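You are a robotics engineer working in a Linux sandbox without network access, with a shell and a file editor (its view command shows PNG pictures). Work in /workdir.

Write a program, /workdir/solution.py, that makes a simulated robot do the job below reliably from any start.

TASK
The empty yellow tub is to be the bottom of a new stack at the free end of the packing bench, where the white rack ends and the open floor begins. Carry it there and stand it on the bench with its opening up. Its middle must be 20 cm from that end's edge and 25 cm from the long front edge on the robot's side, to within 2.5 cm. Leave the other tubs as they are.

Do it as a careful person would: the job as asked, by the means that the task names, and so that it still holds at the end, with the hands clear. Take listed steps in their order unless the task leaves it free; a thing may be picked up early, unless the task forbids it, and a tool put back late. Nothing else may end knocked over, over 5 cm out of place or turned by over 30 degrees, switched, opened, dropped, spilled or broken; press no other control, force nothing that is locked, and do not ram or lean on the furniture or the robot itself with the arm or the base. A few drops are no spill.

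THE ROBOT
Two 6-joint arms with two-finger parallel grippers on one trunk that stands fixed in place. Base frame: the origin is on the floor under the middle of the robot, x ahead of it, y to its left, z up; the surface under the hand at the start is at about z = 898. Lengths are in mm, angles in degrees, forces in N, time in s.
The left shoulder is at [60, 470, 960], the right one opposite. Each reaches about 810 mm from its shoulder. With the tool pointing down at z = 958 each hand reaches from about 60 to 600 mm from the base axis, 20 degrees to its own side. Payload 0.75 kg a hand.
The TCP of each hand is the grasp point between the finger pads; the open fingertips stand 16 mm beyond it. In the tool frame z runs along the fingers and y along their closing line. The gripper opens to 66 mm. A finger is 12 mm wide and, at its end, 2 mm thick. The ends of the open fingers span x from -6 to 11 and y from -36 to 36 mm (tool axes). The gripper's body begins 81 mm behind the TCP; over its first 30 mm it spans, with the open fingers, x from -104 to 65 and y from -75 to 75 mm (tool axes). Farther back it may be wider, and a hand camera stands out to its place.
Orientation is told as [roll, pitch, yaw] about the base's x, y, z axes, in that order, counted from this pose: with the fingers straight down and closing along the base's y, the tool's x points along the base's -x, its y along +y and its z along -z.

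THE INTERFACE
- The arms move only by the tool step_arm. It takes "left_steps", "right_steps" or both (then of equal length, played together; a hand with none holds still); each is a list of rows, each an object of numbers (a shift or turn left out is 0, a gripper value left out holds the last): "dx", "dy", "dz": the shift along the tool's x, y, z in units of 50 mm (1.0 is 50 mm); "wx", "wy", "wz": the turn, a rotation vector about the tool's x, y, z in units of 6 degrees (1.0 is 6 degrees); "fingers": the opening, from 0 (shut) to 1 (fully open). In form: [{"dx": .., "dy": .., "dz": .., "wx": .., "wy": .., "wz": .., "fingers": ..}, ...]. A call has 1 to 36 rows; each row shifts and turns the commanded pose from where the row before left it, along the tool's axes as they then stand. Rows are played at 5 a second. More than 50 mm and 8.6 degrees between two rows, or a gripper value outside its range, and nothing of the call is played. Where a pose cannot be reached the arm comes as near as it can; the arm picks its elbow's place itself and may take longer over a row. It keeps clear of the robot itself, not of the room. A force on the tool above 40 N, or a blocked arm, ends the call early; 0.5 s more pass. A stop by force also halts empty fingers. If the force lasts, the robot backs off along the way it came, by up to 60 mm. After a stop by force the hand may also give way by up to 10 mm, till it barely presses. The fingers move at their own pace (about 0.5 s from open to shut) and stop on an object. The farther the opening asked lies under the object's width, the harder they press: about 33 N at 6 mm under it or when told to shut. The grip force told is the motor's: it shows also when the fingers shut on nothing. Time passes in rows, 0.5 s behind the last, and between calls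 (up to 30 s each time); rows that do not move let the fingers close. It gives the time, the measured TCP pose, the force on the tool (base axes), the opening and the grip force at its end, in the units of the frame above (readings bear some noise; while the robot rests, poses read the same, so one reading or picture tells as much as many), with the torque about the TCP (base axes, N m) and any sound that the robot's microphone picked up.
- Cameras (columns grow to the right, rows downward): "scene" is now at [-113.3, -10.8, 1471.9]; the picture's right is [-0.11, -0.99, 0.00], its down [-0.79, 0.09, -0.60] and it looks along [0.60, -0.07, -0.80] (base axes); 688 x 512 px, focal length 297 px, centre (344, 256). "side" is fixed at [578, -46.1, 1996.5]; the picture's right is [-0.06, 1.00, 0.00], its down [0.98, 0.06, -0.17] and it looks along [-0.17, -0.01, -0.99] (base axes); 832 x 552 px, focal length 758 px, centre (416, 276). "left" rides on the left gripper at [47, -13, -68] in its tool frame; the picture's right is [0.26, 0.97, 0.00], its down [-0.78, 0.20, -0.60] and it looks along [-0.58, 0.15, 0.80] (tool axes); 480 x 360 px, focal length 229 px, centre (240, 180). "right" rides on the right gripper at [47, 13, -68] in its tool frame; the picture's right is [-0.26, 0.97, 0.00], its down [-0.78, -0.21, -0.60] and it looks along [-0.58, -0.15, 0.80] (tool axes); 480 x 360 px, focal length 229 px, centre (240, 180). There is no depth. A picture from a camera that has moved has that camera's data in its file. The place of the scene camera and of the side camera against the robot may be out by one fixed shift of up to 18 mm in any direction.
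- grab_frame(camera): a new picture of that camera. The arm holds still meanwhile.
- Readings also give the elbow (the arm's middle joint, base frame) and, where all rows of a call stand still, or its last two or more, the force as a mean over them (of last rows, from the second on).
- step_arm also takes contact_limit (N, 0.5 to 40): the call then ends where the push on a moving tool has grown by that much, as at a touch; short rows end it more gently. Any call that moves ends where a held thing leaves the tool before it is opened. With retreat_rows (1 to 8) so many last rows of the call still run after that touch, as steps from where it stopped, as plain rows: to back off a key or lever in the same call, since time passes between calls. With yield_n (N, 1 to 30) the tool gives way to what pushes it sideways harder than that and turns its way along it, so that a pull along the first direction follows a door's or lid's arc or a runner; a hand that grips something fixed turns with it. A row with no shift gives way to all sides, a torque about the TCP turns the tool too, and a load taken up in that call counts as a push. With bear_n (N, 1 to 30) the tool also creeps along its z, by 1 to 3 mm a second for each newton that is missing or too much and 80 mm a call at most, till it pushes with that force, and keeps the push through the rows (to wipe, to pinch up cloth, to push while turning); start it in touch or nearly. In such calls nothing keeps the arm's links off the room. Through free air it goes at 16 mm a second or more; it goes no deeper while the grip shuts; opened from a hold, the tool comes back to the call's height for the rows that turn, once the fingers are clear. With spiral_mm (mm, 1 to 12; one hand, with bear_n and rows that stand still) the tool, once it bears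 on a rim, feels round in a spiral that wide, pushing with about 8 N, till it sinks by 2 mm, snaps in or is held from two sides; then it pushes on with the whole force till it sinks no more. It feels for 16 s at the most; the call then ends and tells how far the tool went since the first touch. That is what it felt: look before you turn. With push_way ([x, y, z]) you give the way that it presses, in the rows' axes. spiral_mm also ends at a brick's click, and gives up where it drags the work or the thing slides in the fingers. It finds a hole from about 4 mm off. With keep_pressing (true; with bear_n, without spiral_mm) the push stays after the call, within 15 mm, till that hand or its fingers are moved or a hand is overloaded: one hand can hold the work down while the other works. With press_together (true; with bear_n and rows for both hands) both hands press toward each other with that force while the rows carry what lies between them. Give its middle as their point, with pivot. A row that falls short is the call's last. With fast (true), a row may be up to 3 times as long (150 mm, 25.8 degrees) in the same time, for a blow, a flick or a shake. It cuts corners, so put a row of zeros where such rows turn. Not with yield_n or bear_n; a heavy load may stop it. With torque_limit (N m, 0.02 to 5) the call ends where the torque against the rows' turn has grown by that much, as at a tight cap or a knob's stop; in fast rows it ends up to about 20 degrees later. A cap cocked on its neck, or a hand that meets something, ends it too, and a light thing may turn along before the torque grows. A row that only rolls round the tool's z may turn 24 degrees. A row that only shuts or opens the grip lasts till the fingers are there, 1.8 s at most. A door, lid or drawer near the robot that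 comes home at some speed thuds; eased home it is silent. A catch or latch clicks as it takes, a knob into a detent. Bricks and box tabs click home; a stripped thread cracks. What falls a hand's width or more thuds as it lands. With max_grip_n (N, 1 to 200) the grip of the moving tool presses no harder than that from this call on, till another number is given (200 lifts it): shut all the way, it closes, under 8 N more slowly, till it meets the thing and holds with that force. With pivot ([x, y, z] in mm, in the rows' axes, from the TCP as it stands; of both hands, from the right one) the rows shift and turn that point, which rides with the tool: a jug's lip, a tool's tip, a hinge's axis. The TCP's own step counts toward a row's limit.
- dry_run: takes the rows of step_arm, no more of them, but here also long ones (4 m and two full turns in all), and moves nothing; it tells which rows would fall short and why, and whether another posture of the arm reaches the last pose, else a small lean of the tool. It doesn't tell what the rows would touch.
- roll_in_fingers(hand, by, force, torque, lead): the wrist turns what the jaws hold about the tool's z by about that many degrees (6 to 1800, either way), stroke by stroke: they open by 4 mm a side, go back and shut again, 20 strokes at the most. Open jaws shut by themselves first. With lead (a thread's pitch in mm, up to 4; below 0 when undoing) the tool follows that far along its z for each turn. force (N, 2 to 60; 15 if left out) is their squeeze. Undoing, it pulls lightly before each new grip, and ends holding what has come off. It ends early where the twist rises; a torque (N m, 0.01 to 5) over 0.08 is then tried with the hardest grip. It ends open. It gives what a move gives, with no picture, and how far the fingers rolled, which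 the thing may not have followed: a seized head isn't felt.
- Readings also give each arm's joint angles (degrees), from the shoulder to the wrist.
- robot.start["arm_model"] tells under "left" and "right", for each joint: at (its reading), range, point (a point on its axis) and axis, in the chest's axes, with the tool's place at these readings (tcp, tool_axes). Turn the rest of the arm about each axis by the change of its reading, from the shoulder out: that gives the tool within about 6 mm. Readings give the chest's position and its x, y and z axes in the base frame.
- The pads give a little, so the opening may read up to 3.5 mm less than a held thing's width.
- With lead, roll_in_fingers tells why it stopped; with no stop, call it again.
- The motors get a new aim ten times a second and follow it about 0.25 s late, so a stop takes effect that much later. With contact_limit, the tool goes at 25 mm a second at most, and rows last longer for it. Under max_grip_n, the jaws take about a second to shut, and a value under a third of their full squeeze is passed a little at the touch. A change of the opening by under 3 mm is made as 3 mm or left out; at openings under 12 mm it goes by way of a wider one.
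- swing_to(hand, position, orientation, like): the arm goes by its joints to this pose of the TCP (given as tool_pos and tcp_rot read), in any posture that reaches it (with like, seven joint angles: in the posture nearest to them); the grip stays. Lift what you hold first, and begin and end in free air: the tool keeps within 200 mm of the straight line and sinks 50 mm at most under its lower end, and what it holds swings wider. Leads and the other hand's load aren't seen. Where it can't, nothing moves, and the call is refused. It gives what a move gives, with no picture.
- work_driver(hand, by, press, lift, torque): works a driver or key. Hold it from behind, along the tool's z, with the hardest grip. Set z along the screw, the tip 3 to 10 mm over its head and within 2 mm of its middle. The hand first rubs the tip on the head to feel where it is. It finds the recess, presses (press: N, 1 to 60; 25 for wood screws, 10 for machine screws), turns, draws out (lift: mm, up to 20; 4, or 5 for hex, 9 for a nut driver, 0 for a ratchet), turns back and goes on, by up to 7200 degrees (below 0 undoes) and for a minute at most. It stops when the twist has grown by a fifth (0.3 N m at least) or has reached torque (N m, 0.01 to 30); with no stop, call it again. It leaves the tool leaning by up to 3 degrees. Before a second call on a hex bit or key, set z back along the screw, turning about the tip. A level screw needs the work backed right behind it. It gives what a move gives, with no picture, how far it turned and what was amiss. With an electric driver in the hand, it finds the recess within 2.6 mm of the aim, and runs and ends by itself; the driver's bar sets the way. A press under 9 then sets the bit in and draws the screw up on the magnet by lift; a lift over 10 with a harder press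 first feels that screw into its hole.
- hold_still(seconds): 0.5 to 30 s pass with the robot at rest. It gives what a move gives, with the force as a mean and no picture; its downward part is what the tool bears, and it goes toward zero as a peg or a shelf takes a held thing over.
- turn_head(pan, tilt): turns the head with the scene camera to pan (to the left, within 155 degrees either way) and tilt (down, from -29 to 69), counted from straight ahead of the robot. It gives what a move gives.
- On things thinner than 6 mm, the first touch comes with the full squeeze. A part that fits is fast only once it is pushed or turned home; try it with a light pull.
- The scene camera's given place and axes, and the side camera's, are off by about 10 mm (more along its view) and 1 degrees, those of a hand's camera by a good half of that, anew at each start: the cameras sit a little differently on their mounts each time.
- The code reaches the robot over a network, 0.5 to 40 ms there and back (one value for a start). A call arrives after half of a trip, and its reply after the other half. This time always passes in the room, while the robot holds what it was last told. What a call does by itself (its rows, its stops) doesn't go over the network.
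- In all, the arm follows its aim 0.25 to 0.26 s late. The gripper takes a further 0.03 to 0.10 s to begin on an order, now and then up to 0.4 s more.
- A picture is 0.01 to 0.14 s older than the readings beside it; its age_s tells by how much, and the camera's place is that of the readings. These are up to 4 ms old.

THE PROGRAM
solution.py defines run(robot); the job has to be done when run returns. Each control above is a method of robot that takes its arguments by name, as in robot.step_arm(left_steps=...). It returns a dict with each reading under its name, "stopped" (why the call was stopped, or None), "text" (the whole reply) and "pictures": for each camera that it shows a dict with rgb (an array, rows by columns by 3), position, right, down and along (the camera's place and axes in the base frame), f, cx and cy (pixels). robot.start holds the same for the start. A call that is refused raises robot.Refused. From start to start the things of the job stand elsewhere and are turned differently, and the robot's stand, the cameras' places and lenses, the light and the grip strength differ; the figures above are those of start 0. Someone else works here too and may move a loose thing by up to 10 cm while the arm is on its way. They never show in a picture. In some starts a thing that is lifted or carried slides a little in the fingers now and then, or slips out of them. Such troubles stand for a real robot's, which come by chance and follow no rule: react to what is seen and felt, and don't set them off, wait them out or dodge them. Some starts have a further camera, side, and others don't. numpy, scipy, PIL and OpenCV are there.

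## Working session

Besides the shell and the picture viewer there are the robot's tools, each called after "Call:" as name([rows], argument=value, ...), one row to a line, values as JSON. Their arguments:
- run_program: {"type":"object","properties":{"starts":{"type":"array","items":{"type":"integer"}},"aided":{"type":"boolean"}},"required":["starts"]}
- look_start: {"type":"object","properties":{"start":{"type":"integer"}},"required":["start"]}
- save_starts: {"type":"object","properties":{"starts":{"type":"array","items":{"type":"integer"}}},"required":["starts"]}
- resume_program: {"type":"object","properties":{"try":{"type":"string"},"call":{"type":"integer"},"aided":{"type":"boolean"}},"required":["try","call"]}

Start 0 reads:
t: 0.0
left_tool_pos: [276.4, 89.7, 1123.5]
left_tcp_rot: [0.5, 0.3, -0.1]
left_wrist_force: [0.7, -0.5, 0.8]
left_ft_torque: [0.04, 0.04, -0.02]
left_opening: 66.0
left_grasp_force: 0.0
left_joint angles: [60.3, 19.7, 0.0, 50.6, 0.1, 110.3, 60.2]
left_elbow: [137.8, 333.0, 1222.1]
right_tool_pos: [304.5, -742.0, 1081.6]
right_tcp_rot: [1.5, 1.3, 0.0]
right_wrist_force: [-0.3, 0.1, 0.1]
right_ft_torque: [0.0, 0.05, 0.0]
right_opening: 66.0
right_grasp_force: 0.1
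right_joint angles: [-48.0, 2.7, 0.0, 82.6, 0.0, 96.7, -48.1]
right_elbow: [109.0, -525.0, 1257.0]
chest position: [-0.0, -0.2, 960.2]
chest axes: [[1.0, 0.0, 0.0], [0.0, 1.0, 0.0], [0.0, 0.0, 1.0]]
head pan, tilt: [-6.6, 52.9]
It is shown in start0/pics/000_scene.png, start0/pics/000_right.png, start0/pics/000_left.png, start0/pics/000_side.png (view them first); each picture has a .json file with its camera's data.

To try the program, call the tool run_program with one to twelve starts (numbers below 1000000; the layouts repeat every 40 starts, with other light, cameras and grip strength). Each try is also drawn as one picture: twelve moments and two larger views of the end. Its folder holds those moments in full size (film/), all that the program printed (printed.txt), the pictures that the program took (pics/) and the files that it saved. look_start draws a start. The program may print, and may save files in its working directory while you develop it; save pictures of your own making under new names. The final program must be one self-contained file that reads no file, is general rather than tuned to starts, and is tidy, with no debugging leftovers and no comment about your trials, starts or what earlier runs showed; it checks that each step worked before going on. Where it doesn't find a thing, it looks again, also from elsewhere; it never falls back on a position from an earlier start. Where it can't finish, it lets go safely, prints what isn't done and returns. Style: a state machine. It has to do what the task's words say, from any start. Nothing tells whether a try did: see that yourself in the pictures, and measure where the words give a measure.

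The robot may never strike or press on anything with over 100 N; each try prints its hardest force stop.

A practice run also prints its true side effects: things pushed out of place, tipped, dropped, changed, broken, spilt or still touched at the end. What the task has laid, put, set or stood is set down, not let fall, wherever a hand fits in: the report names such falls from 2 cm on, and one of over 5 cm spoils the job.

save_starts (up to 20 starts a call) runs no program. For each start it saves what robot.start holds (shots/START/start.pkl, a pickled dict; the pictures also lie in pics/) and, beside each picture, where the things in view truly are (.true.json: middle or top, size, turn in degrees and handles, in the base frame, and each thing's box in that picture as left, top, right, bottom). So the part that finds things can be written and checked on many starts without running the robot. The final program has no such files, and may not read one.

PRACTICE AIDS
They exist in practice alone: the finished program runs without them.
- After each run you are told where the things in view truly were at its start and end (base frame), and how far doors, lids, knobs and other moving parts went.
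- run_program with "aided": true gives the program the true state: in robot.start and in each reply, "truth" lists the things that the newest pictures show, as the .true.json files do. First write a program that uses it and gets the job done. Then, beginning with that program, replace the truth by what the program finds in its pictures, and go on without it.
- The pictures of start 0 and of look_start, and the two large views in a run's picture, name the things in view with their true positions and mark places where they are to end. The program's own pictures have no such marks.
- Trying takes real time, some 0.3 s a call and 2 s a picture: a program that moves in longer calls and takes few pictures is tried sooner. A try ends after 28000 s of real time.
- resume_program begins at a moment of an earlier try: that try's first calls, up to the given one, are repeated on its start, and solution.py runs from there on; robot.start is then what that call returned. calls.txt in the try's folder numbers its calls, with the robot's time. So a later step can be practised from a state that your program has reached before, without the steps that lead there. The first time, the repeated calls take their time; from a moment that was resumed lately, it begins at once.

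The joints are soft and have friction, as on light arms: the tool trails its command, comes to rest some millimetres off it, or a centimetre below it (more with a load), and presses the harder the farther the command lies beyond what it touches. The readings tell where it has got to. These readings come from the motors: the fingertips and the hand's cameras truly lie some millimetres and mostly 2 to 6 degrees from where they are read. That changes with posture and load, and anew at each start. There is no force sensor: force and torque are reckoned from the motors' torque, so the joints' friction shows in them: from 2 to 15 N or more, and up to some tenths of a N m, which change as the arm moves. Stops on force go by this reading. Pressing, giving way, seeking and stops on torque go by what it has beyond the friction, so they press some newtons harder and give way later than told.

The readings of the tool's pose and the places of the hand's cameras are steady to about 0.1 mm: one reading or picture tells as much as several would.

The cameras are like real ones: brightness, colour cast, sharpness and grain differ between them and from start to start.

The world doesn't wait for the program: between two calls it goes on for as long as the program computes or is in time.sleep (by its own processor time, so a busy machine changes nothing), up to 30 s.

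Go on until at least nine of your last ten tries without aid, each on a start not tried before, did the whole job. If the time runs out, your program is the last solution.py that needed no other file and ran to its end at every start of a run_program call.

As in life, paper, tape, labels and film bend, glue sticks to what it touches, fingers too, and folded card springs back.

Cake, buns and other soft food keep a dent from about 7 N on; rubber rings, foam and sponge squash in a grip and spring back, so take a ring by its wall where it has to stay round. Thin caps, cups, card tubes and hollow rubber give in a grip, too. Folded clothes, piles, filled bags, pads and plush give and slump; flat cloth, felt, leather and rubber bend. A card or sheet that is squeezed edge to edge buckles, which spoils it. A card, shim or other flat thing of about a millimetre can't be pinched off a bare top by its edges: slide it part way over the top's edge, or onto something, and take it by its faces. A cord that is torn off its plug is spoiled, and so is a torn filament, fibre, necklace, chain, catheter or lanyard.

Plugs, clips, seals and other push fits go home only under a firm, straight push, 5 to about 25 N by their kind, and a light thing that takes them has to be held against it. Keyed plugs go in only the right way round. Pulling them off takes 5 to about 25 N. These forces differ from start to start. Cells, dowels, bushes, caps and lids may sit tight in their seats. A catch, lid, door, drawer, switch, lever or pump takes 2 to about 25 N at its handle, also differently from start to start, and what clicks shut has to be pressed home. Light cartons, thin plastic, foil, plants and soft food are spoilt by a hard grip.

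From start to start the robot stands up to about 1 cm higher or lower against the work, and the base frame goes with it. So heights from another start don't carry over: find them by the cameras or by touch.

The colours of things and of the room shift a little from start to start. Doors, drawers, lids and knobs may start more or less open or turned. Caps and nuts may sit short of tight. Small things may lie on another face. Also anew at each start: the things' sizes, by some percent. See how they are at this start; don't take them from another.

```bash
cd /workdir; ls -laR . | head -50; for f in start0/pics/*.json; do echo $f; cat $f; echo; done; nproc; python3 -V
```

```text
.:
total 16
drwxr-xr-x  4 agent agent 4096 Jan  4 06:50 .
drwxr-xr-x 22 root  root  4096 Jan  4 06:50 ..
drwxr-xr-x  2 agent agent 4096 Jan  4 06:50 pics
drwxr-xr-x  3 agent agent 4096 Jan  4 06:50 start0

./pics:
total 8
drwxr-xr-x 2 agent agent 4096 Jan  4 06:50 .
drwxr-xr-x 4 agent agent 4096 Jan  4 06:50 ..

./start0:
total 12
drwxr-xr-x 3 agent agent 4096 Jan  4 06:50 .
drwxr-xr-x 4 agent agent 4096 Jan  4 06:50 ..
drwxr-xr-x 2 agent agent 4096 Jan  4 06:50 pics

./start0/pics:
total 1576
drwxr-xr-x 2 agent agent   4096 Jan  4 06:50 .
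drwxr-xr-x 3 agent agent   4096 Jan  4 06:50 ..
-rw-r--r-- 1 agent agent    195 Jan  1  1970 000_left.json
-rw-r--r-- 1 agent agent 230419 Jan  1  1970 000_left.png
-rw-r--r-- 1 agent agent    198 Jan  1  1970 000_right.json
-rw-r--r-- 1 agent agent 245412 Jan  1  1970 000_right.png
-rw-r--r-- 1 agent agent    198 Jan  1  1970 000_scene.json
-rw-r--r-- 1 agent agent 464649 Jan  1  1970 000_scene.png
-rw-r--r-- 1 agent agent    196 Jan  1  1970 000_side.json
-rw-r--r-- 1 agent agent 641130 Jan  1  1970 000_side.png
start0/pics/000_left.json
{"position": [229.3, 76.1, 1190.6], "right": [-0.2552, 0.9668, 0.0112], "down": [0.7784, 0.1986, 0.5955], "along": [0.5735, 0.1607, -0.8033], "f": 229.4, "cx": 240.0, "cy": 180.0, "age_s": 0.025}
start0/pics/000_right.json
{"position": [259.7, -730.4, 1150.9], "right": [0.2552, 0.9667, 0.0207], "down": [0.7886, -0.2204, 0.5741], "along": [0.5595, -0.1301, -0.8186], "f": 229.4, "cx": 240.0, "cy": 180.0, "age_s": 0.041}
start0/pics/000_scene.json
{"position": [-113.3, -10.8, 1471.9], "right": [-0.1146, -0.9934, 0.0], "down": [-0.7919, 0.0913, -0.6038], "along": [0.5998, -0.0692, -0.7972], "f": 296.7, "cx": 344.0, "cy": 256.0, "age_s": 0.024}
start0/pics/000_side.json
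{"position": [578.0, -46.1, 1996.5], "right": [-0.0564, 0.9984, 0.0], "down": [0.9837, 0.0556, -0.1709], "along": [-0.1706, -0.0096, -0.9853], "f": 758.3, "cx": 416.0, "cy": 276.0, "age_s": 0.097}
2
Python 3.13.15
```

View /workdir/start0/pics/000_scene.png

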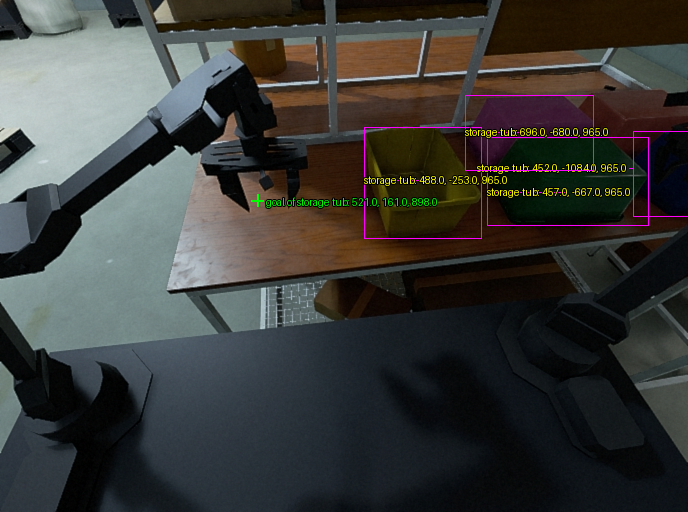

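View /workdir/start0/pics/000_side.png

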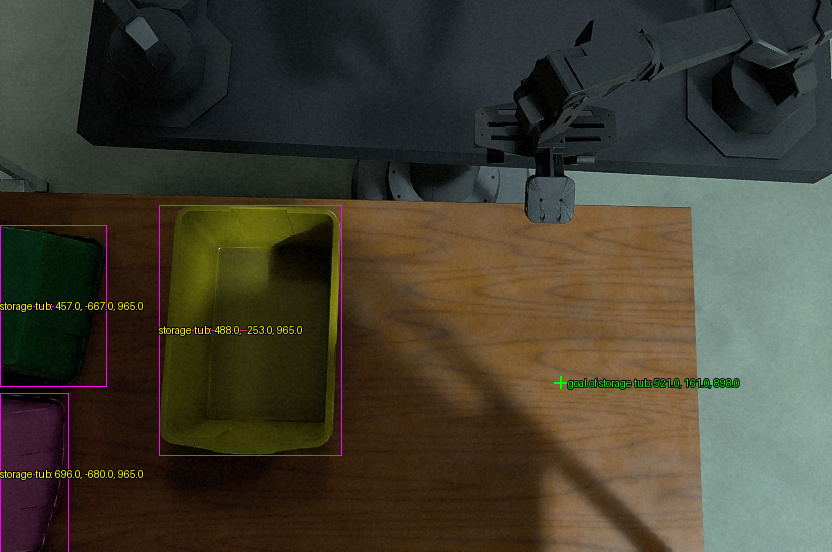

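View /workdir/start0/pics/000_left.png

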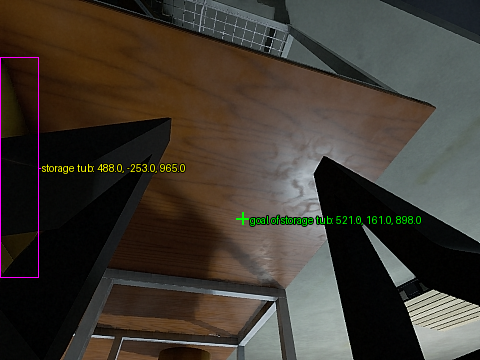

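View /workdir/start0/pics/000_right.png

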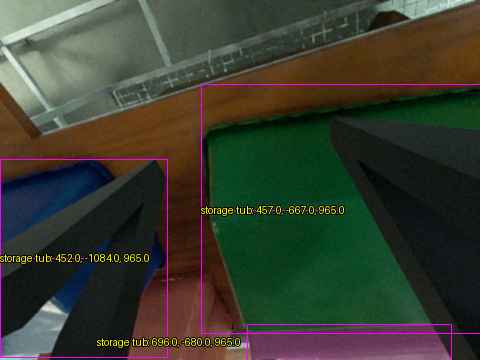

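Call:
save_starts(starts=[0,1,2,3,4,5,6,7,8,9,10,11,12,13,14,15,16,17,18,19])

```text
shots/0: start.pkl, pics/000_scene.true.json, pics/000_right.true.json, pics/000_left.true.json, pics/000_side.true.json
shots/1: start.pkl, pics/000_scene.true.json, pics/000_right.true.json, pics/000_left.true.json, pics/000_side.true.json
shots/2: start.pkl, pics/000_scene.true.json, pics/000_right.true.json, pics/000_left.true.json, pics/000_side.true.json
shots/3: start.pkl, pics/000_scene.true.json, pics/000_right.true.json, pics/000_left.true.json, pics/000_side.true.json
shots/4: start.pkl, pics/000_scene.true.json, pics/000_right.true.json, pics/000_left.true.json, pics/000_side.true.json
shots/5: start.pkl, pics/000_scene.true.json, pics/000_right.true.json, pics/000_left.true.json, pics/000_side.true.json
shots/6: start.pkl, pics/000_scene.true.json, pics/000_right.true.json, pics/000_left.true.json, pics/000_side.true.json
shots/7: start.pkl, pics/000_scene.true.json, pics/000_right.true.json, pics/000_left.true.json, pics/000_side.true.json
shots/8: start.pkl, pics/000_scene.true.json, pics/000_right.true.json, pics/000_left.true.json, pics/000_side.true.json
shots/9: start.pkl, pics/000_scene.true.json, pics/000_right.true.json, pics/000_left.true.json, pics/000_side.true.json
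shots/10: start.pkl, pics/000_scene.true.json, pics/000_right.true.json, pics/000_left.true.json, pics/000_side.true.json
shots/11: start.pkl, pics/000_scene.true.json, pics/000_right.true.json, pics/000_left.true.json, pics/000_side.true.json
shots/12: start.pkl, pics/000_scene.true.json, pics/000_right.true.json, pics/000_left.true.json, pics/000_side.true.json
shots/13: start.pkl, pics/000_scene.true.json, pics/000_right.true.json, pics/000_left.true.json, pics/000_side.true.json
shots/14: start.pkl, pics/000_scene.true.json, pics/000_right.true.json, pics/000_left.true.json, pics/000_side.true.json
shots/15: start.pkl, pics/000_scene.true.json, pics/000_right.true.json, pics/000_left.true.json, pics/000_side.true.json
shots/16: start.pkl, pics/000_scene.true.json, pics/000_right.true.json, pics/000_left.true.json, pics/000_side.true.json
shots/17: start.pkl, pics/000_scene.true.json, pics/000_right.true.json, pics/000_left.true.json, pics/000_side.true.json
shots/18: start.pkl, pics/000_scene.true.json, pics/000_right.true.json, pics/000_left.true.json, pics/000_side.true.json
shots/19: start.pkl, pics/000_scene.true.json, pics/000_right.true.json, pics/000_left.true.json, pics/000_side.true.json
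```

```bash
cd /workdir; ls -R shots | head -40; cat shots/0/pics/*.true.json
```

```text
shots:
0
1
10
11
12
13
14
15
16
17
18
19
2
3
4
5
6
7
8
9

shots/0:
pics
start.pkl

shots/0/pics:
000_left.json
000_left.png
000_left.true.json
000_right.json
000_right.png
000_right.true.json
000_scene.json
000_scene.png
000_scene.true.json
000_side.json
000_side.png
000_side.true.json

{"time_s": 0.0, "things": [{"name": "storage tub", "centre": [488.0, -253.0, 965.0], "size": [315.0, 215.0, 134.0], "yaw": 2.0, "tilt": 0, "foot_top_z": [898.0, 1031.0], "box": [0, 57, 38, 277]}, {"name": "packing bench", "top": [555.0, -528.0, 898.0], "size": [1750.0, 500.0], "yaw": -88.0}, {"name": "storage tub", "centre": [457.0, -667.0, 965.0], "size": [315.0, 215.0, 134.0], "yaw": -95.0, "tilt": 180, "foot_top_z": [898.0, 1031.0]}, {"name": "storage tub", "centre": [452.0, -1084.0, 965.0], "size": [315.0, 215.0, 134.0], "yaw": 91.0, "tilt": 180, "foot_top_z": [898.0, 1031.0]}, {"name": "storage tub", "centre": [696.0, -680.0, 965.0], "size": [315.0, 215.0, 134.0], "yaw": 88.0, "tilt": 180, "foot_top_z": [898.0, 1031.0]}]}{"time_s": 0.0, "things": [{"name": "storage tub", "centre": [488.0, -253.0, 965.0], "size": [315.0, 215.0, 134.0], "yaw": 2.0, "tilt": 0, "foot_top_z": [898.0, 1031.0]}, {"name": "packing bench", "top": [555.0, -528.0, 898.0], "size": [1750.0, 500.0], "yaw": -88.0}, {"name": "storage tub", "centre": [457.0, -667.0, 965.0], "size": [315.0, 215.0, 134.0], "yaw": -95.0, "tilt": 180, "foot_top_z": [898.0, 1031.0], "box": [201, 84, 480, 333]}, {"name": "storage tub", "centre": [452.0, -1084.0, 965.0], "size": [315.0, 215.0, 134.0], "yaw": 91.0, "tilt": 180, "foot_top_z": [898.0, 1031.0], "box": [0, 159, 167, 357]}, {"name": "storage tub", "centre": [696.0, -680.0, 965.0], "size":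 [315.0, 215.0, 134.0], "yaw": 88.0, "tilt": 180, "foot_top_z": [898.0, 1031.0], "box": [247, 324, 451, 360]}]}{"time_s": 0.0, "things": [{"name": "storage tub", "centre": [488.0, -253.0, 965.0], "size": [315.0, 215.0, 134.0], "yaw": 2.0, "tilt": 0, "foot_top_z": [898.0, 1031.0], "box": [364, 127, 481, 238]}, {"name": "packing bench", "top": [555.0, -528.0, 898.0], "size": [1750.0, 500.0], "yaw": -88.0}, {"name": "storage tub", "centre": [457.0, -667.0, 965.0], "size": [315.0, 215.0, 134.0], "yaw": -95.0, "tilt": 180, "foot_top_z": [898.0, 1031.0], "box": [487, 137, 648, 225]}, {"name": "storage tub", "centre": [452.0, -1084.0, 965.0], "size": [315.0, 215.0, 134.0], "yaw": 91.0, "tilt": 180, "foot_top_z": [898.0, 1031.0], "box": [633, 131, 688, 216]}, {"name": "storage tub", "centre": [696.0, -680.0, 965.0], "size": [315.0, 215.0, 134.0], "yaw": 88.0, "tilt": 180, "foot_top_z": [898.0, 1031.0], "box": [465, 95, 593, 170]}]}{"time_s": 0.0, "things": [{"name": "storage tub", "centre": [488.0, -253.0, 965.0], "size": [315.0, 215.0, 134.0], "yaw": 2.0, "tilt": 0, "foot_top_z": [898.0, 1031.0], "box": [159, 205, 341, 455]}, {"name": "packing bench", "top": [555.0, -528.0, 898.0], "size": [1750.0, 500.0], "yaw": -88.0}, {"name": "storage tub", "centre": [457.0, -667.0, 965.0], "size": [315.0, 215.0, 134.0], "yaw": -95.0, "tilt": 180, "foot_top_z": [898.0, 1031.0], "box": [0, 225, 106, 386]}, {"name": "storage tub", "centre": [452.0, -1084.0, 965.0], "size": [315.0, 215.0, 134.0], "yaw": 91.0, "tilt": 180, "foot_top_z": [898.0, 1031.0]}, {"name": "storage tub", "centre": [696.0, -680.0, 965.0], "size": [315.0, 215.0, 134.0], "yaw": 88.0, "tilt": 180, "foot_top_z": [898.0, 1031.0], "box": [0, 393, 68, 552]}]}
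```

```bash
cd /workdir; cat > info.py <<'E'
import pickle, json, numpy as np, glob, sys
for s in range(20):
    d=pickle.load(open(f'shots/{s}/start.pkl','rb'))
    t=json.load(open(f'shots/{s}/pics/000_scene.true.json'))['things']
    print(s, list(d['pictures']), d['left_tool_pos'], d['right_tool_pos'], d['head pan, tilt'] if 'head pan, tilt' in d else '')
    for x in t: print('   ',{k:v for k,v in x.items() if k not in('box',)})
d=pickle.load(open(f'shots/0/start.pkl','rb'))
for k,v in d.items():
    if k!='pictures': print(k,':',v)
print({k:(v if k!='rgb' else v.shape) for k,v in d['pictures']['scene'].items()})
E
python3 info.py
python3 - <<'E'
from PIL import Image
for cam,(w,h) in dict(scene=(459,341),side=(416,276)).items():
  for p in range(2):
    im=Image.new('RGB',(w*4,h*3))
    for i in range(10):
        im.paste(Image.open(f'/workdir/shots/{p*10+i}/pics/000_{cam}.png').resize((w,h)),(i%4*w,i//4*h))
    im.save(f'/workdir/pics/m_{cam}{p}.png')
E
```

```text
0 ['scene', 'right', 'left', 'side'] [276.4, 89.7, 1123.5] [304.5, -742.0, 1081.6] [-6.6, 52.9]
    {'name': 'storage tub', 'centre': [488.0, -253.0, 965.0], 'size': [315.0, 215.0, 134.0], 'yaw': 2.0, 'tilt': 0, 'foot_top_z': [898.0, 1031.0]}
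    {'name': 'packing bench', 'top': [555.0, -528.0, 898.0], 'size': [1750.0, 500.0], 'yaw': -88.0}
    {'name': 'storage tub', 'centre': [457.0, -667.0, 965.0], 'size': [315.0, 215.0, 134.0], 'yaw': -95.0, 'tilt': 180, 'foot_top_z': [898.0, 1031.0]}
    {'name': 'storage tub', 'centre': [452.0, -1084.0, 965.0], 'size': [315.0, 215.0, 134.0], 'yaw': 91.0, 'tilt': 180, 'foot_top_z': [898.0, 1031.0]}
    {'name': 'storage tub', 'centre': [696.0, -680.0, 965.0], 'size': [315.0, 215.0, 134.0], 'yaw': 88.0, 'tilt': 180, 'foot_top_z': [898.0, 1031.0]}
1 ['scene', 'right', 'left', 'side'] [397.1, 470.7, 1129.9] [181.8, -709.7, 1128.5] [-6.8, 33.9]
    {'name': 'storage tub', 'centre': [487.0, -329.0, 974.0], 'size': [331.0, 213.0, 132.0], 'yaw': -4.0, 'tilt': 0, 'foot_top_z': [908.0, 1040.0]}
    {'name': 'packing bench', 'top': [515.0, -745.0, 908.0], 'size': [1750.0, 500.0], 'yaw': -94.0}
    {'name': 'storage tub', 'centre': [402.0, -873.0, 974.0], 'size': [331.0, 213.0, 132.0], 'yaw': -101.0, 'tilt': 180, 'foot_top_z': [908.0, 1040.0]}
2 ['scene', 'right', 'left', 'side'] [288.0, 40.6, 1091.6] [341.9, -240.6, 1093.3] [2.3, 48.6]
    {'name': 'storage tub', 'centre': [485.0, -271.0, 968.0], 'size': [317.0, 218.0, 139.0], 'yaw': 1.0, 'tilt': 0, 'foot_top_z': [898.0, 1038.0]}
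    {'name': 'packing bench', 'top': [517.0, -656.0, 898.0], 'size': [1750.0, 500.0], 'yaw': -89.0}
3 ['scene', 'right', 'left', 'side'] [279.3, 77.7, 1091.4] [295.7, -749.5, 1079.0] [-3.1, 45.5]
    {'name': 'storage tub', 'centre': [527.0, -220.0, 966.0], 'size': [333.0, 214.0, 138.0], 'yaw': -5.0, 'tilt': 0, 'foot_top_z': [897.0, 1035.0]}
    {'name': 'packing bench', 'top': [536.0, -603.0, 897.0], 'size': [1750.0, 500.0], 'yaw': -95.0}
    {'name': 'storage tub', 'centre': [421.0, -730.0, 966.0], 'size': [333.0, 214.0, 138.0], 'yaw': -102.0, 'tilt': 180, 'foot_top_z': [897.0, 1035.0]}
    {'name': 'storage tub', 'centre': [657.0, -772.0, 966.0], 'size': [333.0, 214.0, 138.0], 'yaw': 81.0, 'tilt': 180, 'foot_top_z': [897.0, 1035.0]}
    {'name': 'storage tub', 'centre': [365.0, -1143.0, 966.0], 'size': [333.0, 214.0, 138.0], 'yaw': 84.0, 'tilt': 180, 'foot_top_z': [897.0, 1035.0]}
4 ['scene', 'right', 'left', 'side'] [289.4, 27.5, 1088.0] [391.2, -341.9, 1090.3] [-7.4, 44.1]
    {'name': 'storage tub', 'centre': [529.0, -389.0, 961.0], 'size': [315.0, 208.0, 131.0], 'yaw': 0.0, 'tilt': 0, 'foot_top_z': [895.0, 1027.0]}
    {'name': 'packing bench', 'top': [563.0, -615.0, 895.0], 'size': [1750.0, 500.0], 'yaw': -90.0}
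    {'name': 'storage tub', 'centre': [461.0, -751.0, 961.0], 'size': [315.0, 208.0, 131.0], 'yaw': -97.0, 'tilt': 180, 'foot_top_z': [895.0, 1027.0]}
5 ['scene', 'right', 'left', 'side'] [286.7, 46.9, 1102.9] [333.3, -252.6, 1105.3] [-0.2, 47.5]
    {'name': 'storage tub', 'centre': [498.0, -286.0, 976.0], 'size': [313.0, 212.0, 132.0], 'yaw': -3.0, 'tilt': 0, 'foot_top_z': [910.0, 1042.0]}
    {'name': 'packing bench', 'top': [513.0, -573.0, 910.0], 'size': [1750.0, 500.0], 'yaw': -93.0}
6 ['scene', 'right', 'left', 'side'] [289.8, 29.3, 1087.6] [396.0, -336.7, 1089.9] [-10.5, 46.8]
    {'name': 'storage tub', 'centre': [472.0, -410.0, 964.0], 'size': [319.0, 215.0, 139.0], 'yaw': -7.0, 'tilt': 0, 'foot_top_z': [894.0, 1033.0]}
    {'name': 'packing bench', 'top': [490.0, -627.0, 894.0], 'size': [1750.0, 500.0], 'yaw': -97.0}
    {'name': 'storage tub', 'centre': [372.0, -751.0, 964.0], 'size': [319.0, 215.0, 139.0], 'yaw': -104.0, 'tilt': 180, 'foot_top_z': [894.0, 1033.0]}
7 ['scene', 'right', 'left', 'side'] [275.6, 91.1, 1103.0] [327.4, -720.1, 1091.5] [-8.3, 43.1]
    {'name': 'storage tub', 'centre': [513.0, -140.0, 978.0], 'size': [327.0, 211.0, 139.0], 'yaw': 7.0, 'tilt': 0, 'foot_top_z': [909.0, 1048.0]}
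    {'name': 'packing bench', 'top': [620.0, -548.0, 909.0], 'size': [1750.0, 500.0], 'yaw': -83.0}
    {'name': 'storage tub', 'centre': [533.0, -696.0, 979.0], 'size': [327.0, 211.0, 139.0], 'yaw': -90.0, 'tilt': 180, 'foot_top_z': [909.0, 1048.0]}
8 ['scene', 'right', 'left', 'side'] [282.3, 68.0, 1086.2] [319.2, -271.0, 1132.8] [-6.4, 50.1]
    {'name': 'storage tub', 'centre': [494.0, -368.0, 960.0], 'size': [309.0, 210.0, 136.0], 'yaw': 1.0, 'tilt': 0, 'foot_top_z': [892.0, 1028.0]}
    {'name': 'packing bench', 'top': [564.0, -574.0, 892.0], 'size': [1750.0, 500.0], 'yaw': -89.0}
9 ['scene', 'right', 'left', 'side'] [285.7, 48.2, 1102.8] [205.6, -697.2, 1140.6] [-5.7, 42.8]
    {'name': 'storage tub', 'centre': [493.0, -314.0, 975.0], 'size': [333.0, 224.0, 133.0], 'yaw': -5.0, 'tilt': 0, 'foot_top_z': [909.0, 1042.0]}
    {'name': 'packing bench', 'top': [513.0, -645.0, 909.0], 'size': [1750.0, 500.0], 'yaw': -95.0}
    {'name': 'storage tub', 'centre': [400.0, -773.0, 975.0], 'size': [333.0, 224.0, 133.0], 'yaw': -101.0, 'tilt': 180, 'foot_top_z': [909.0, 1042.0]}
10 ['scene', 'right', 'left', 'side'] [289.6, 30.3, 1099.6] [266.1, -767.3, 1100.7] [-1.1, 48.4]
    {'name': 'storage tub', 'centre': [570.0, -379.0, 975.0], 'size': [326.0, 216.0, 137.0], 'yaw': 4.0, 'tilt': 0, 'foot_top_z': [906.0, 1043.0]}
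    {'name': 'packing bench', 'top': [606.0, -555.0, 906.0], 'size': [1750.0, 500.0], 'yaw': -86.0}
    {'name': 'storage tub', 'centre': [513.0, -698.0, 975.0], 'size': [326.0, 216.0, 137.0], 'yaw': -93.0, 'tilt': 180, 'foot_top_z': [906.0, 1043.0]}
    {'name': 'storage tub', 'centre': [523.0, -1114.0, 975.0], 'size': [326.0, 216.0, 137.0], 'yaw': 93.0, 'tilt': 180, 'foot_top_z': [906.0, 1043.0]}
11 ['scene', 'right', 'left', 'side'] [281.9, 69.8, 1099.8] [285.7, -758.4, 1088.2] [-9.7, 49.2]
    {'name': 'storage tub', 'centre': [512.0, -233.0, 971.0], 'size': [312.0, 225.0, 132.0], 'yaw': -2.0, 'tilt': 0, 'foot_top_z': [905.0, 1037.0]}
    {'name': 'packing bench', 'top': [513.0, -621.0, 905.0], 'size': [1750.0, 500.0], 'yaw': -92.0}
    {'name': 'storage tub', 'centre': [407.0, -754.0, 971.0], 'size': [312.0, 225.0, 132.0], 'yaw': -98.0, 'tilt': 180, 'foot_top_z': [905.0, 1037.0]}
    {'name': 'storage tub', 'centre': [645.0, -782.0, 971.0], 'size': [312.0, 225.0, 132.0], 'yaw': 84.0, 'tilt': 180, 'foot_top_z': [905.0, 1037.0]}
    {'name': 'storage tub', 'centre': [377.0, -1170.0, 971.0], 'size': [312.0, 225.0, 132.0], 'yaw': 87.0, 'tilt': 180, 'foot_top_z': [905.0, 1037.0]}
12 ['scene', 'right', 'left', 'side'] [265.0, 119.2, 1085.7] [312.6, -167.1, 1109.1] [1.4, 45.1]
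    {'name': 'storage tub', 'centre': [544.0, -171.0, 956.0], 'size': [316.0, 213.0, 131.0], 'yaw': 3.0, 'tilt': 0, 'foot_top_z': [890.0, 1022.0]}
    {'name': 'packing bench', 'top': [561.0, -538.0, 890.0], 'size': [1750.0, 500.0], 'yaw': -87.0}
13 ['scene', 'right', 'left', 'side'] [396.3, 470.4, 1110.2] [367.4, -327.3, 1115.1] [-4.8, 46.1]
    {'name': 'storage tub', 'centre': [434.0, -311.0, 961.0], 'size': [333.0, 211.0, 135.0], 'yaw': -6.0, 'tilt': 0, 'foot_top_z': [894.0, 1029.0]}
    {'name': 'packing bench', 'top': [475.0, -666.0, 894.0], 'size': [1750.0, 500.0], 'yaw': -96.0}
14 ['scene', 'right', 'left', 'side'] [260.2, 128.7, 1103.2] [259.4, -651.3, 1132.6] [4.4, 34.9]
    {'name': 'storage tub', 'centre': [585.0, -147.0, 975.0], 'size': [334.0, 224.0, 135.0], 'yaw': -4.0, 'tilt': 0, 'foot_top_z': [908.0, 1043.0]}
    {'name': 'packing bench', 'top': [548.0, -532.0, 908.0], 'size': [1750.0, 500.0], 'yaw': -94.0}
    {'name': 'storage tub', 'centre': [436.0, -661.0, 975.0], 'size': [334.0, 224.0, 135.0], 'yaw': -101.0, 'tilt': 180, 'foot_top_z': [908.0, 1043.0]}
    {'name': 'storage tub', 'centre': [673.0, -698.0, 975.0], 'size': [334.0, 224.0, 135.0], 'yaw': 82.0, 'tilt': 180, 'foot_top_z': [908.0, 1043.0]}
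15 ['scene', 'right', 'left', 'side'] [301.3, 187.8, 1098.7] [345.5, -699.7, 1103.5] [12.3, 36.1]
    {'name': 'storage tub', 'centre': [523.0, -106.0, 971.0], 'size': [327.0, 211.0, 135.0], 'yaw': 5.0, 'tilt': 0, 'foot_top_z': [903.0, 1038.0]}
    {'name': 'packing bench', 'top': [627.0, -502.0, 903.0], 'size': [1750.0, 500.0], 'yaw': -85.0}
    {'name': 'storage tub', 'centre': [537.0, -648.0, 971.0], 'size': [327.0, 211.0, 135.0], 'yaw': -91.0, 'tilt': 180, 'foot_top_z': [903.0, 1038.0]}
    {'name': 'storage tub', 'centre': [558.0, -1064.0, 971.0], 'size': [327.0, 211.0, 135.0], 'yaw': 94.0, 'tilt': 180, 'foot_top_z': [903.0, 1038.0]}
16 ['scene', 'right', 'left', 'side'] [283.0, 64.0, 1095.3] [313.0, -167.1, 1095.5] [-10.4, 44.4]
    {'name': 'storage tub', 'centre': [474.0, -199.0, 967.0], 'size': [320.0, 211.0, 133.0], 'yaw': -4.0, 'tilt': 0, 'foot_top_z': [900.0, 1034.0]}
    {'name': 'packing bench', 'top': [496.0, -578.0, 900.0], 'size': [1750.0, 500.0], 'yaw': -94.0}
17 ['scene', 'right', 'left', 'side'] [275.8, 91.1, 1097.9] [288.8, -755.5, 1086.8] [-8.1, 45.2]
    {'name': 'storage tub', 'centre': [609.0, -298.0, 973.0], 'size': [315.0, 212.0, 138.0], 'yaw': -1.0, 'tilt': 0, 'foot_top_z': [904.0, 1042.0]}
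    {'name': 'packing bench', 'top': [594.0, -570.0, 904.0], 'size': [1750.0, 500.0], 'yaw': -91.0}
    {'name': 'storage tub', 'centre': [489.0, -705.0, 973.0], 'size': [315.0, 212.0, 138.0], 'yaw': -98.0, 'tilt': 180, 'foot_top_z': [904.0, 1042.0]}
    {'name': 'storage tub', 'centre': [464.0, -1121.0, 973.0], 'size': [315.0, 212.0, 138.0], 'yaw': 88.0, 'tilt': 180, 'foot_top_z': [904.0, 1042.0]}
18 ['scene', 'right', 'left', 'side'] [287.2, 46.3, 1100.2] [251.4, -777.1, 1099.6] [-8.5, 39.7]
    {'name': 'storage tub', 'centre': [574.0, -348.0, 972.0], 'size': [317.0, 222.0, 132.0], 'yaw': -4.0, 'tilt': 0, 'foot_top_z': [906.0, 1038.0]}
    {'name': 'packing bench', 'top': [486.0, -638.0, 906.0], 'size': [1750.0, 500.0], 'yaw': -94.0}
    {'name': 'storage tub', 'centre': [375.0, -768.0, 972.0], 'size': [317.0, 222.0, 132.0], 'yaw': -100.0, 'tilt': 180, 'foot_top_z': [906.0, 1038.0]}
    {'name': 'storage tub', 'centre': [612.0, -803.0, 972.0], 'size': [317.0, 222.0, 132.0], 'yaw': 82.0, 'tilt': 180, 'foot_top_z': [906.0, 1038.0]}
    {'name': 'storage tub', 'centre': [331.0, -1182.0, 972.0], 'size': [317.0, 222.0, 132.0], 'yaw': 85.0, 'tilt': 180, 'foot_top_z': [906.0, 1038.0]}
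19 ['scene', 'right', 'left', 'side'] [283.7, 62.0, 1102.8] [262.8, -123.4, 1129.6] [-6.0, 41.2]
    {'name': 'storage tub', 'centre': [480.0, -226.0, 978.0], 'size': [334.0, 212.0, 137.0], 'yaw': 6.0, 'tilt': 0, 'foot_top_z': [909.0, 1046.0]}
    {'name': 'packing bench', 'top': [584.0, -570.0, 909.0], 'size': [1750.0, 500.0], 'yaw': -84.0}
stopped : None
text : t: 0.0
left_tool_pos: [276.4, 89.7, 1123.5]
left_tcp_rot: [0.5, 0.3, -0.1]
left_wrist_force: [0.7, -0.5, 0.8]
left_ft_torque: [0.04, 0.04, -0.02]
left_opening: 66.0
left_grasp_force: 0.0
left_joint angles: [60.3, 19.7, 0.0, 50.6, 0.1, 110.3, 60.2]
left_elbow: [137.8, 333.0, 1222.1]
right_tool_pos: [304.5, -742.0, 1081.6]
right_tcp_rot: [1.5, 1.3, 0.0]
right_wrist_force: [-0.3, 0.1, 0.1]
right_ft_torque: [0.0, 0.05, 0.0]
right_opening: 66.0
right_grasp_force: 0.1
right_joint angles: [-48.0, 2.7, 0.0, 82.6, 0.0, 96.7, -48.1]
right_elbow: [109.0, -525.0, 1257.0]
chest position: [-0.0, -0.2, 960.2]
chest axes: [[1.0, 0.0, 0.0], [0.0, 1.0, 0.0], [0.0, 0.0, 1.0]]
head pan, tilt: [-6.6, 52.9]
t : 0.0
left_tool_pos : [276.4, 89.7, 1123.5]
left_tcp_rot : [0.5, 0.3, -0.1]
left_wrist_force : [0.7, -0.5, 0.8]
left_ft_torque : [0.04, 0.04, -0.02]
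left_opening : 66.0
left_grasp_force : 0.0
left_joint angles : [60.3, 19.7, 0.0, 50.6, 0.1, 110.3, 60.2]
left_elbow : [137.8, 333.0, 1222.1]
right_tool_pos : [304.5, -742.0, 1081.6]
right_tcp_rot : [1.5, 1.3, 0.0]
right_wrist_force : [-0.3, 0.1, 0.1]
right_ft_torque : [0.0, 0.05, 0.0]
right_opening : 66.0
right_grasp_force : 0.1
right_joint angles : [-48.0, 2.7, 0.0, 82.6, 0.0, 96.7, -48.1]
right_elbow : [109.0, -525.0, 1257.0]
chest position : [-0.0, -0.2, 960.2]
chest axes : [[1.0, 0.0, 0.0], [0.0, 1.0, 0.0], [0.0, 0.0, 1.0]]
head pan, tilt : [-6.6, 52.9]
arm_model : {'left': {'at': [60.35, 19.72, 0.0, 50.65, 0.07, 110.3, 60.22], 'range': [[-175.0, 175.0], [-104.0, 70.0], [0.0, 0.0], [2.0, 178.0], [-175.0, 175.0], [-105.0, 126.0], [-175.0, 175.0]], 'point': [[60.0, 470.0, -48.1], [60.0, 470.0, 0.0], [60.0, 470.0, 0.0], [137.8, 333.3, 262.3], [231.0, 169.6, 329.5], [277.6, 87.8, 363.1], [276.9, 88.8, 258.4]], 'axis': [[0.0, 0.0, -1.0], [0.869, 0.4947, 0.0], [0.0, 0.0, 0.0], [0.869, 0.4947, 0.0], [-0.466, 0.8185, -0.3361], [0.8692, 0.4944, -0.0011], [0.0067, -0.0096, 0.9999]], 'slides': [False, False, False, False, False, False, False], 'tcp': [276.3, 89.7, 163.4], 'tool_axes': [[-1.0, 0.0018, 0.0059], [0.0018, 1.0, 0.0096], [-0.0059, 0.0096, -0.9999]]}, 'right': {'at': [-48.04, 2.74, 0.0, 82.61, -0.02, 96.7, -48.08], 'range': [[-175.0, 175.0], [-104.0, 70.0], [0.0, 0.0], [2.0, 178.0], [-175.0, 175.0], [-105.0, 126.0], [-175.0, 175.0]], 'point': [[60.0, -470.0, -48.0], [60.0, -470.0, 0.0], [60.0, -470.0, 0.0], [109.4, -524.9, 296.8], [242.6, -673.1, 313.0], [309.3, -747.2, 321.2], [306.8, -744.5, 216.5]], 'axis': [[0.0, 0.0, 1.0], [0.7436, 0.6686, 0.0], [0.0, 0.0, 0.0], [0.7436, 0.6686, 0.0], [0.6664, -0.7411, 0.0811], [0.7436, 0.6686, -0.0003], [-0.0241, 0.0263, -0.9994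]], 'slides': [False, False, False, False, False, False, False], 'tcp': [304.5, -742.0, 121.5], 'tool_axes': [[-0.9997, -0.0001, 0.0233], [0.0005, 0.9997, 0.0263], [-0.0233, 0.0263, -0.9994]]}}
{'position': array([-113.3,  -10.8, 1471.9]), 'right': array([-0.1146, -0.9934,  0.    ]), 'down': array([-0.7919,  0.0913, -0.6038]), 'along': array([ 0.5998, -0.0692, -0.7972]), 'f': 296.7, 'cx': 344.0, 'cy': 256.0, 'age_s': 0.024, 'rgb': (512, 688, 3)}
```

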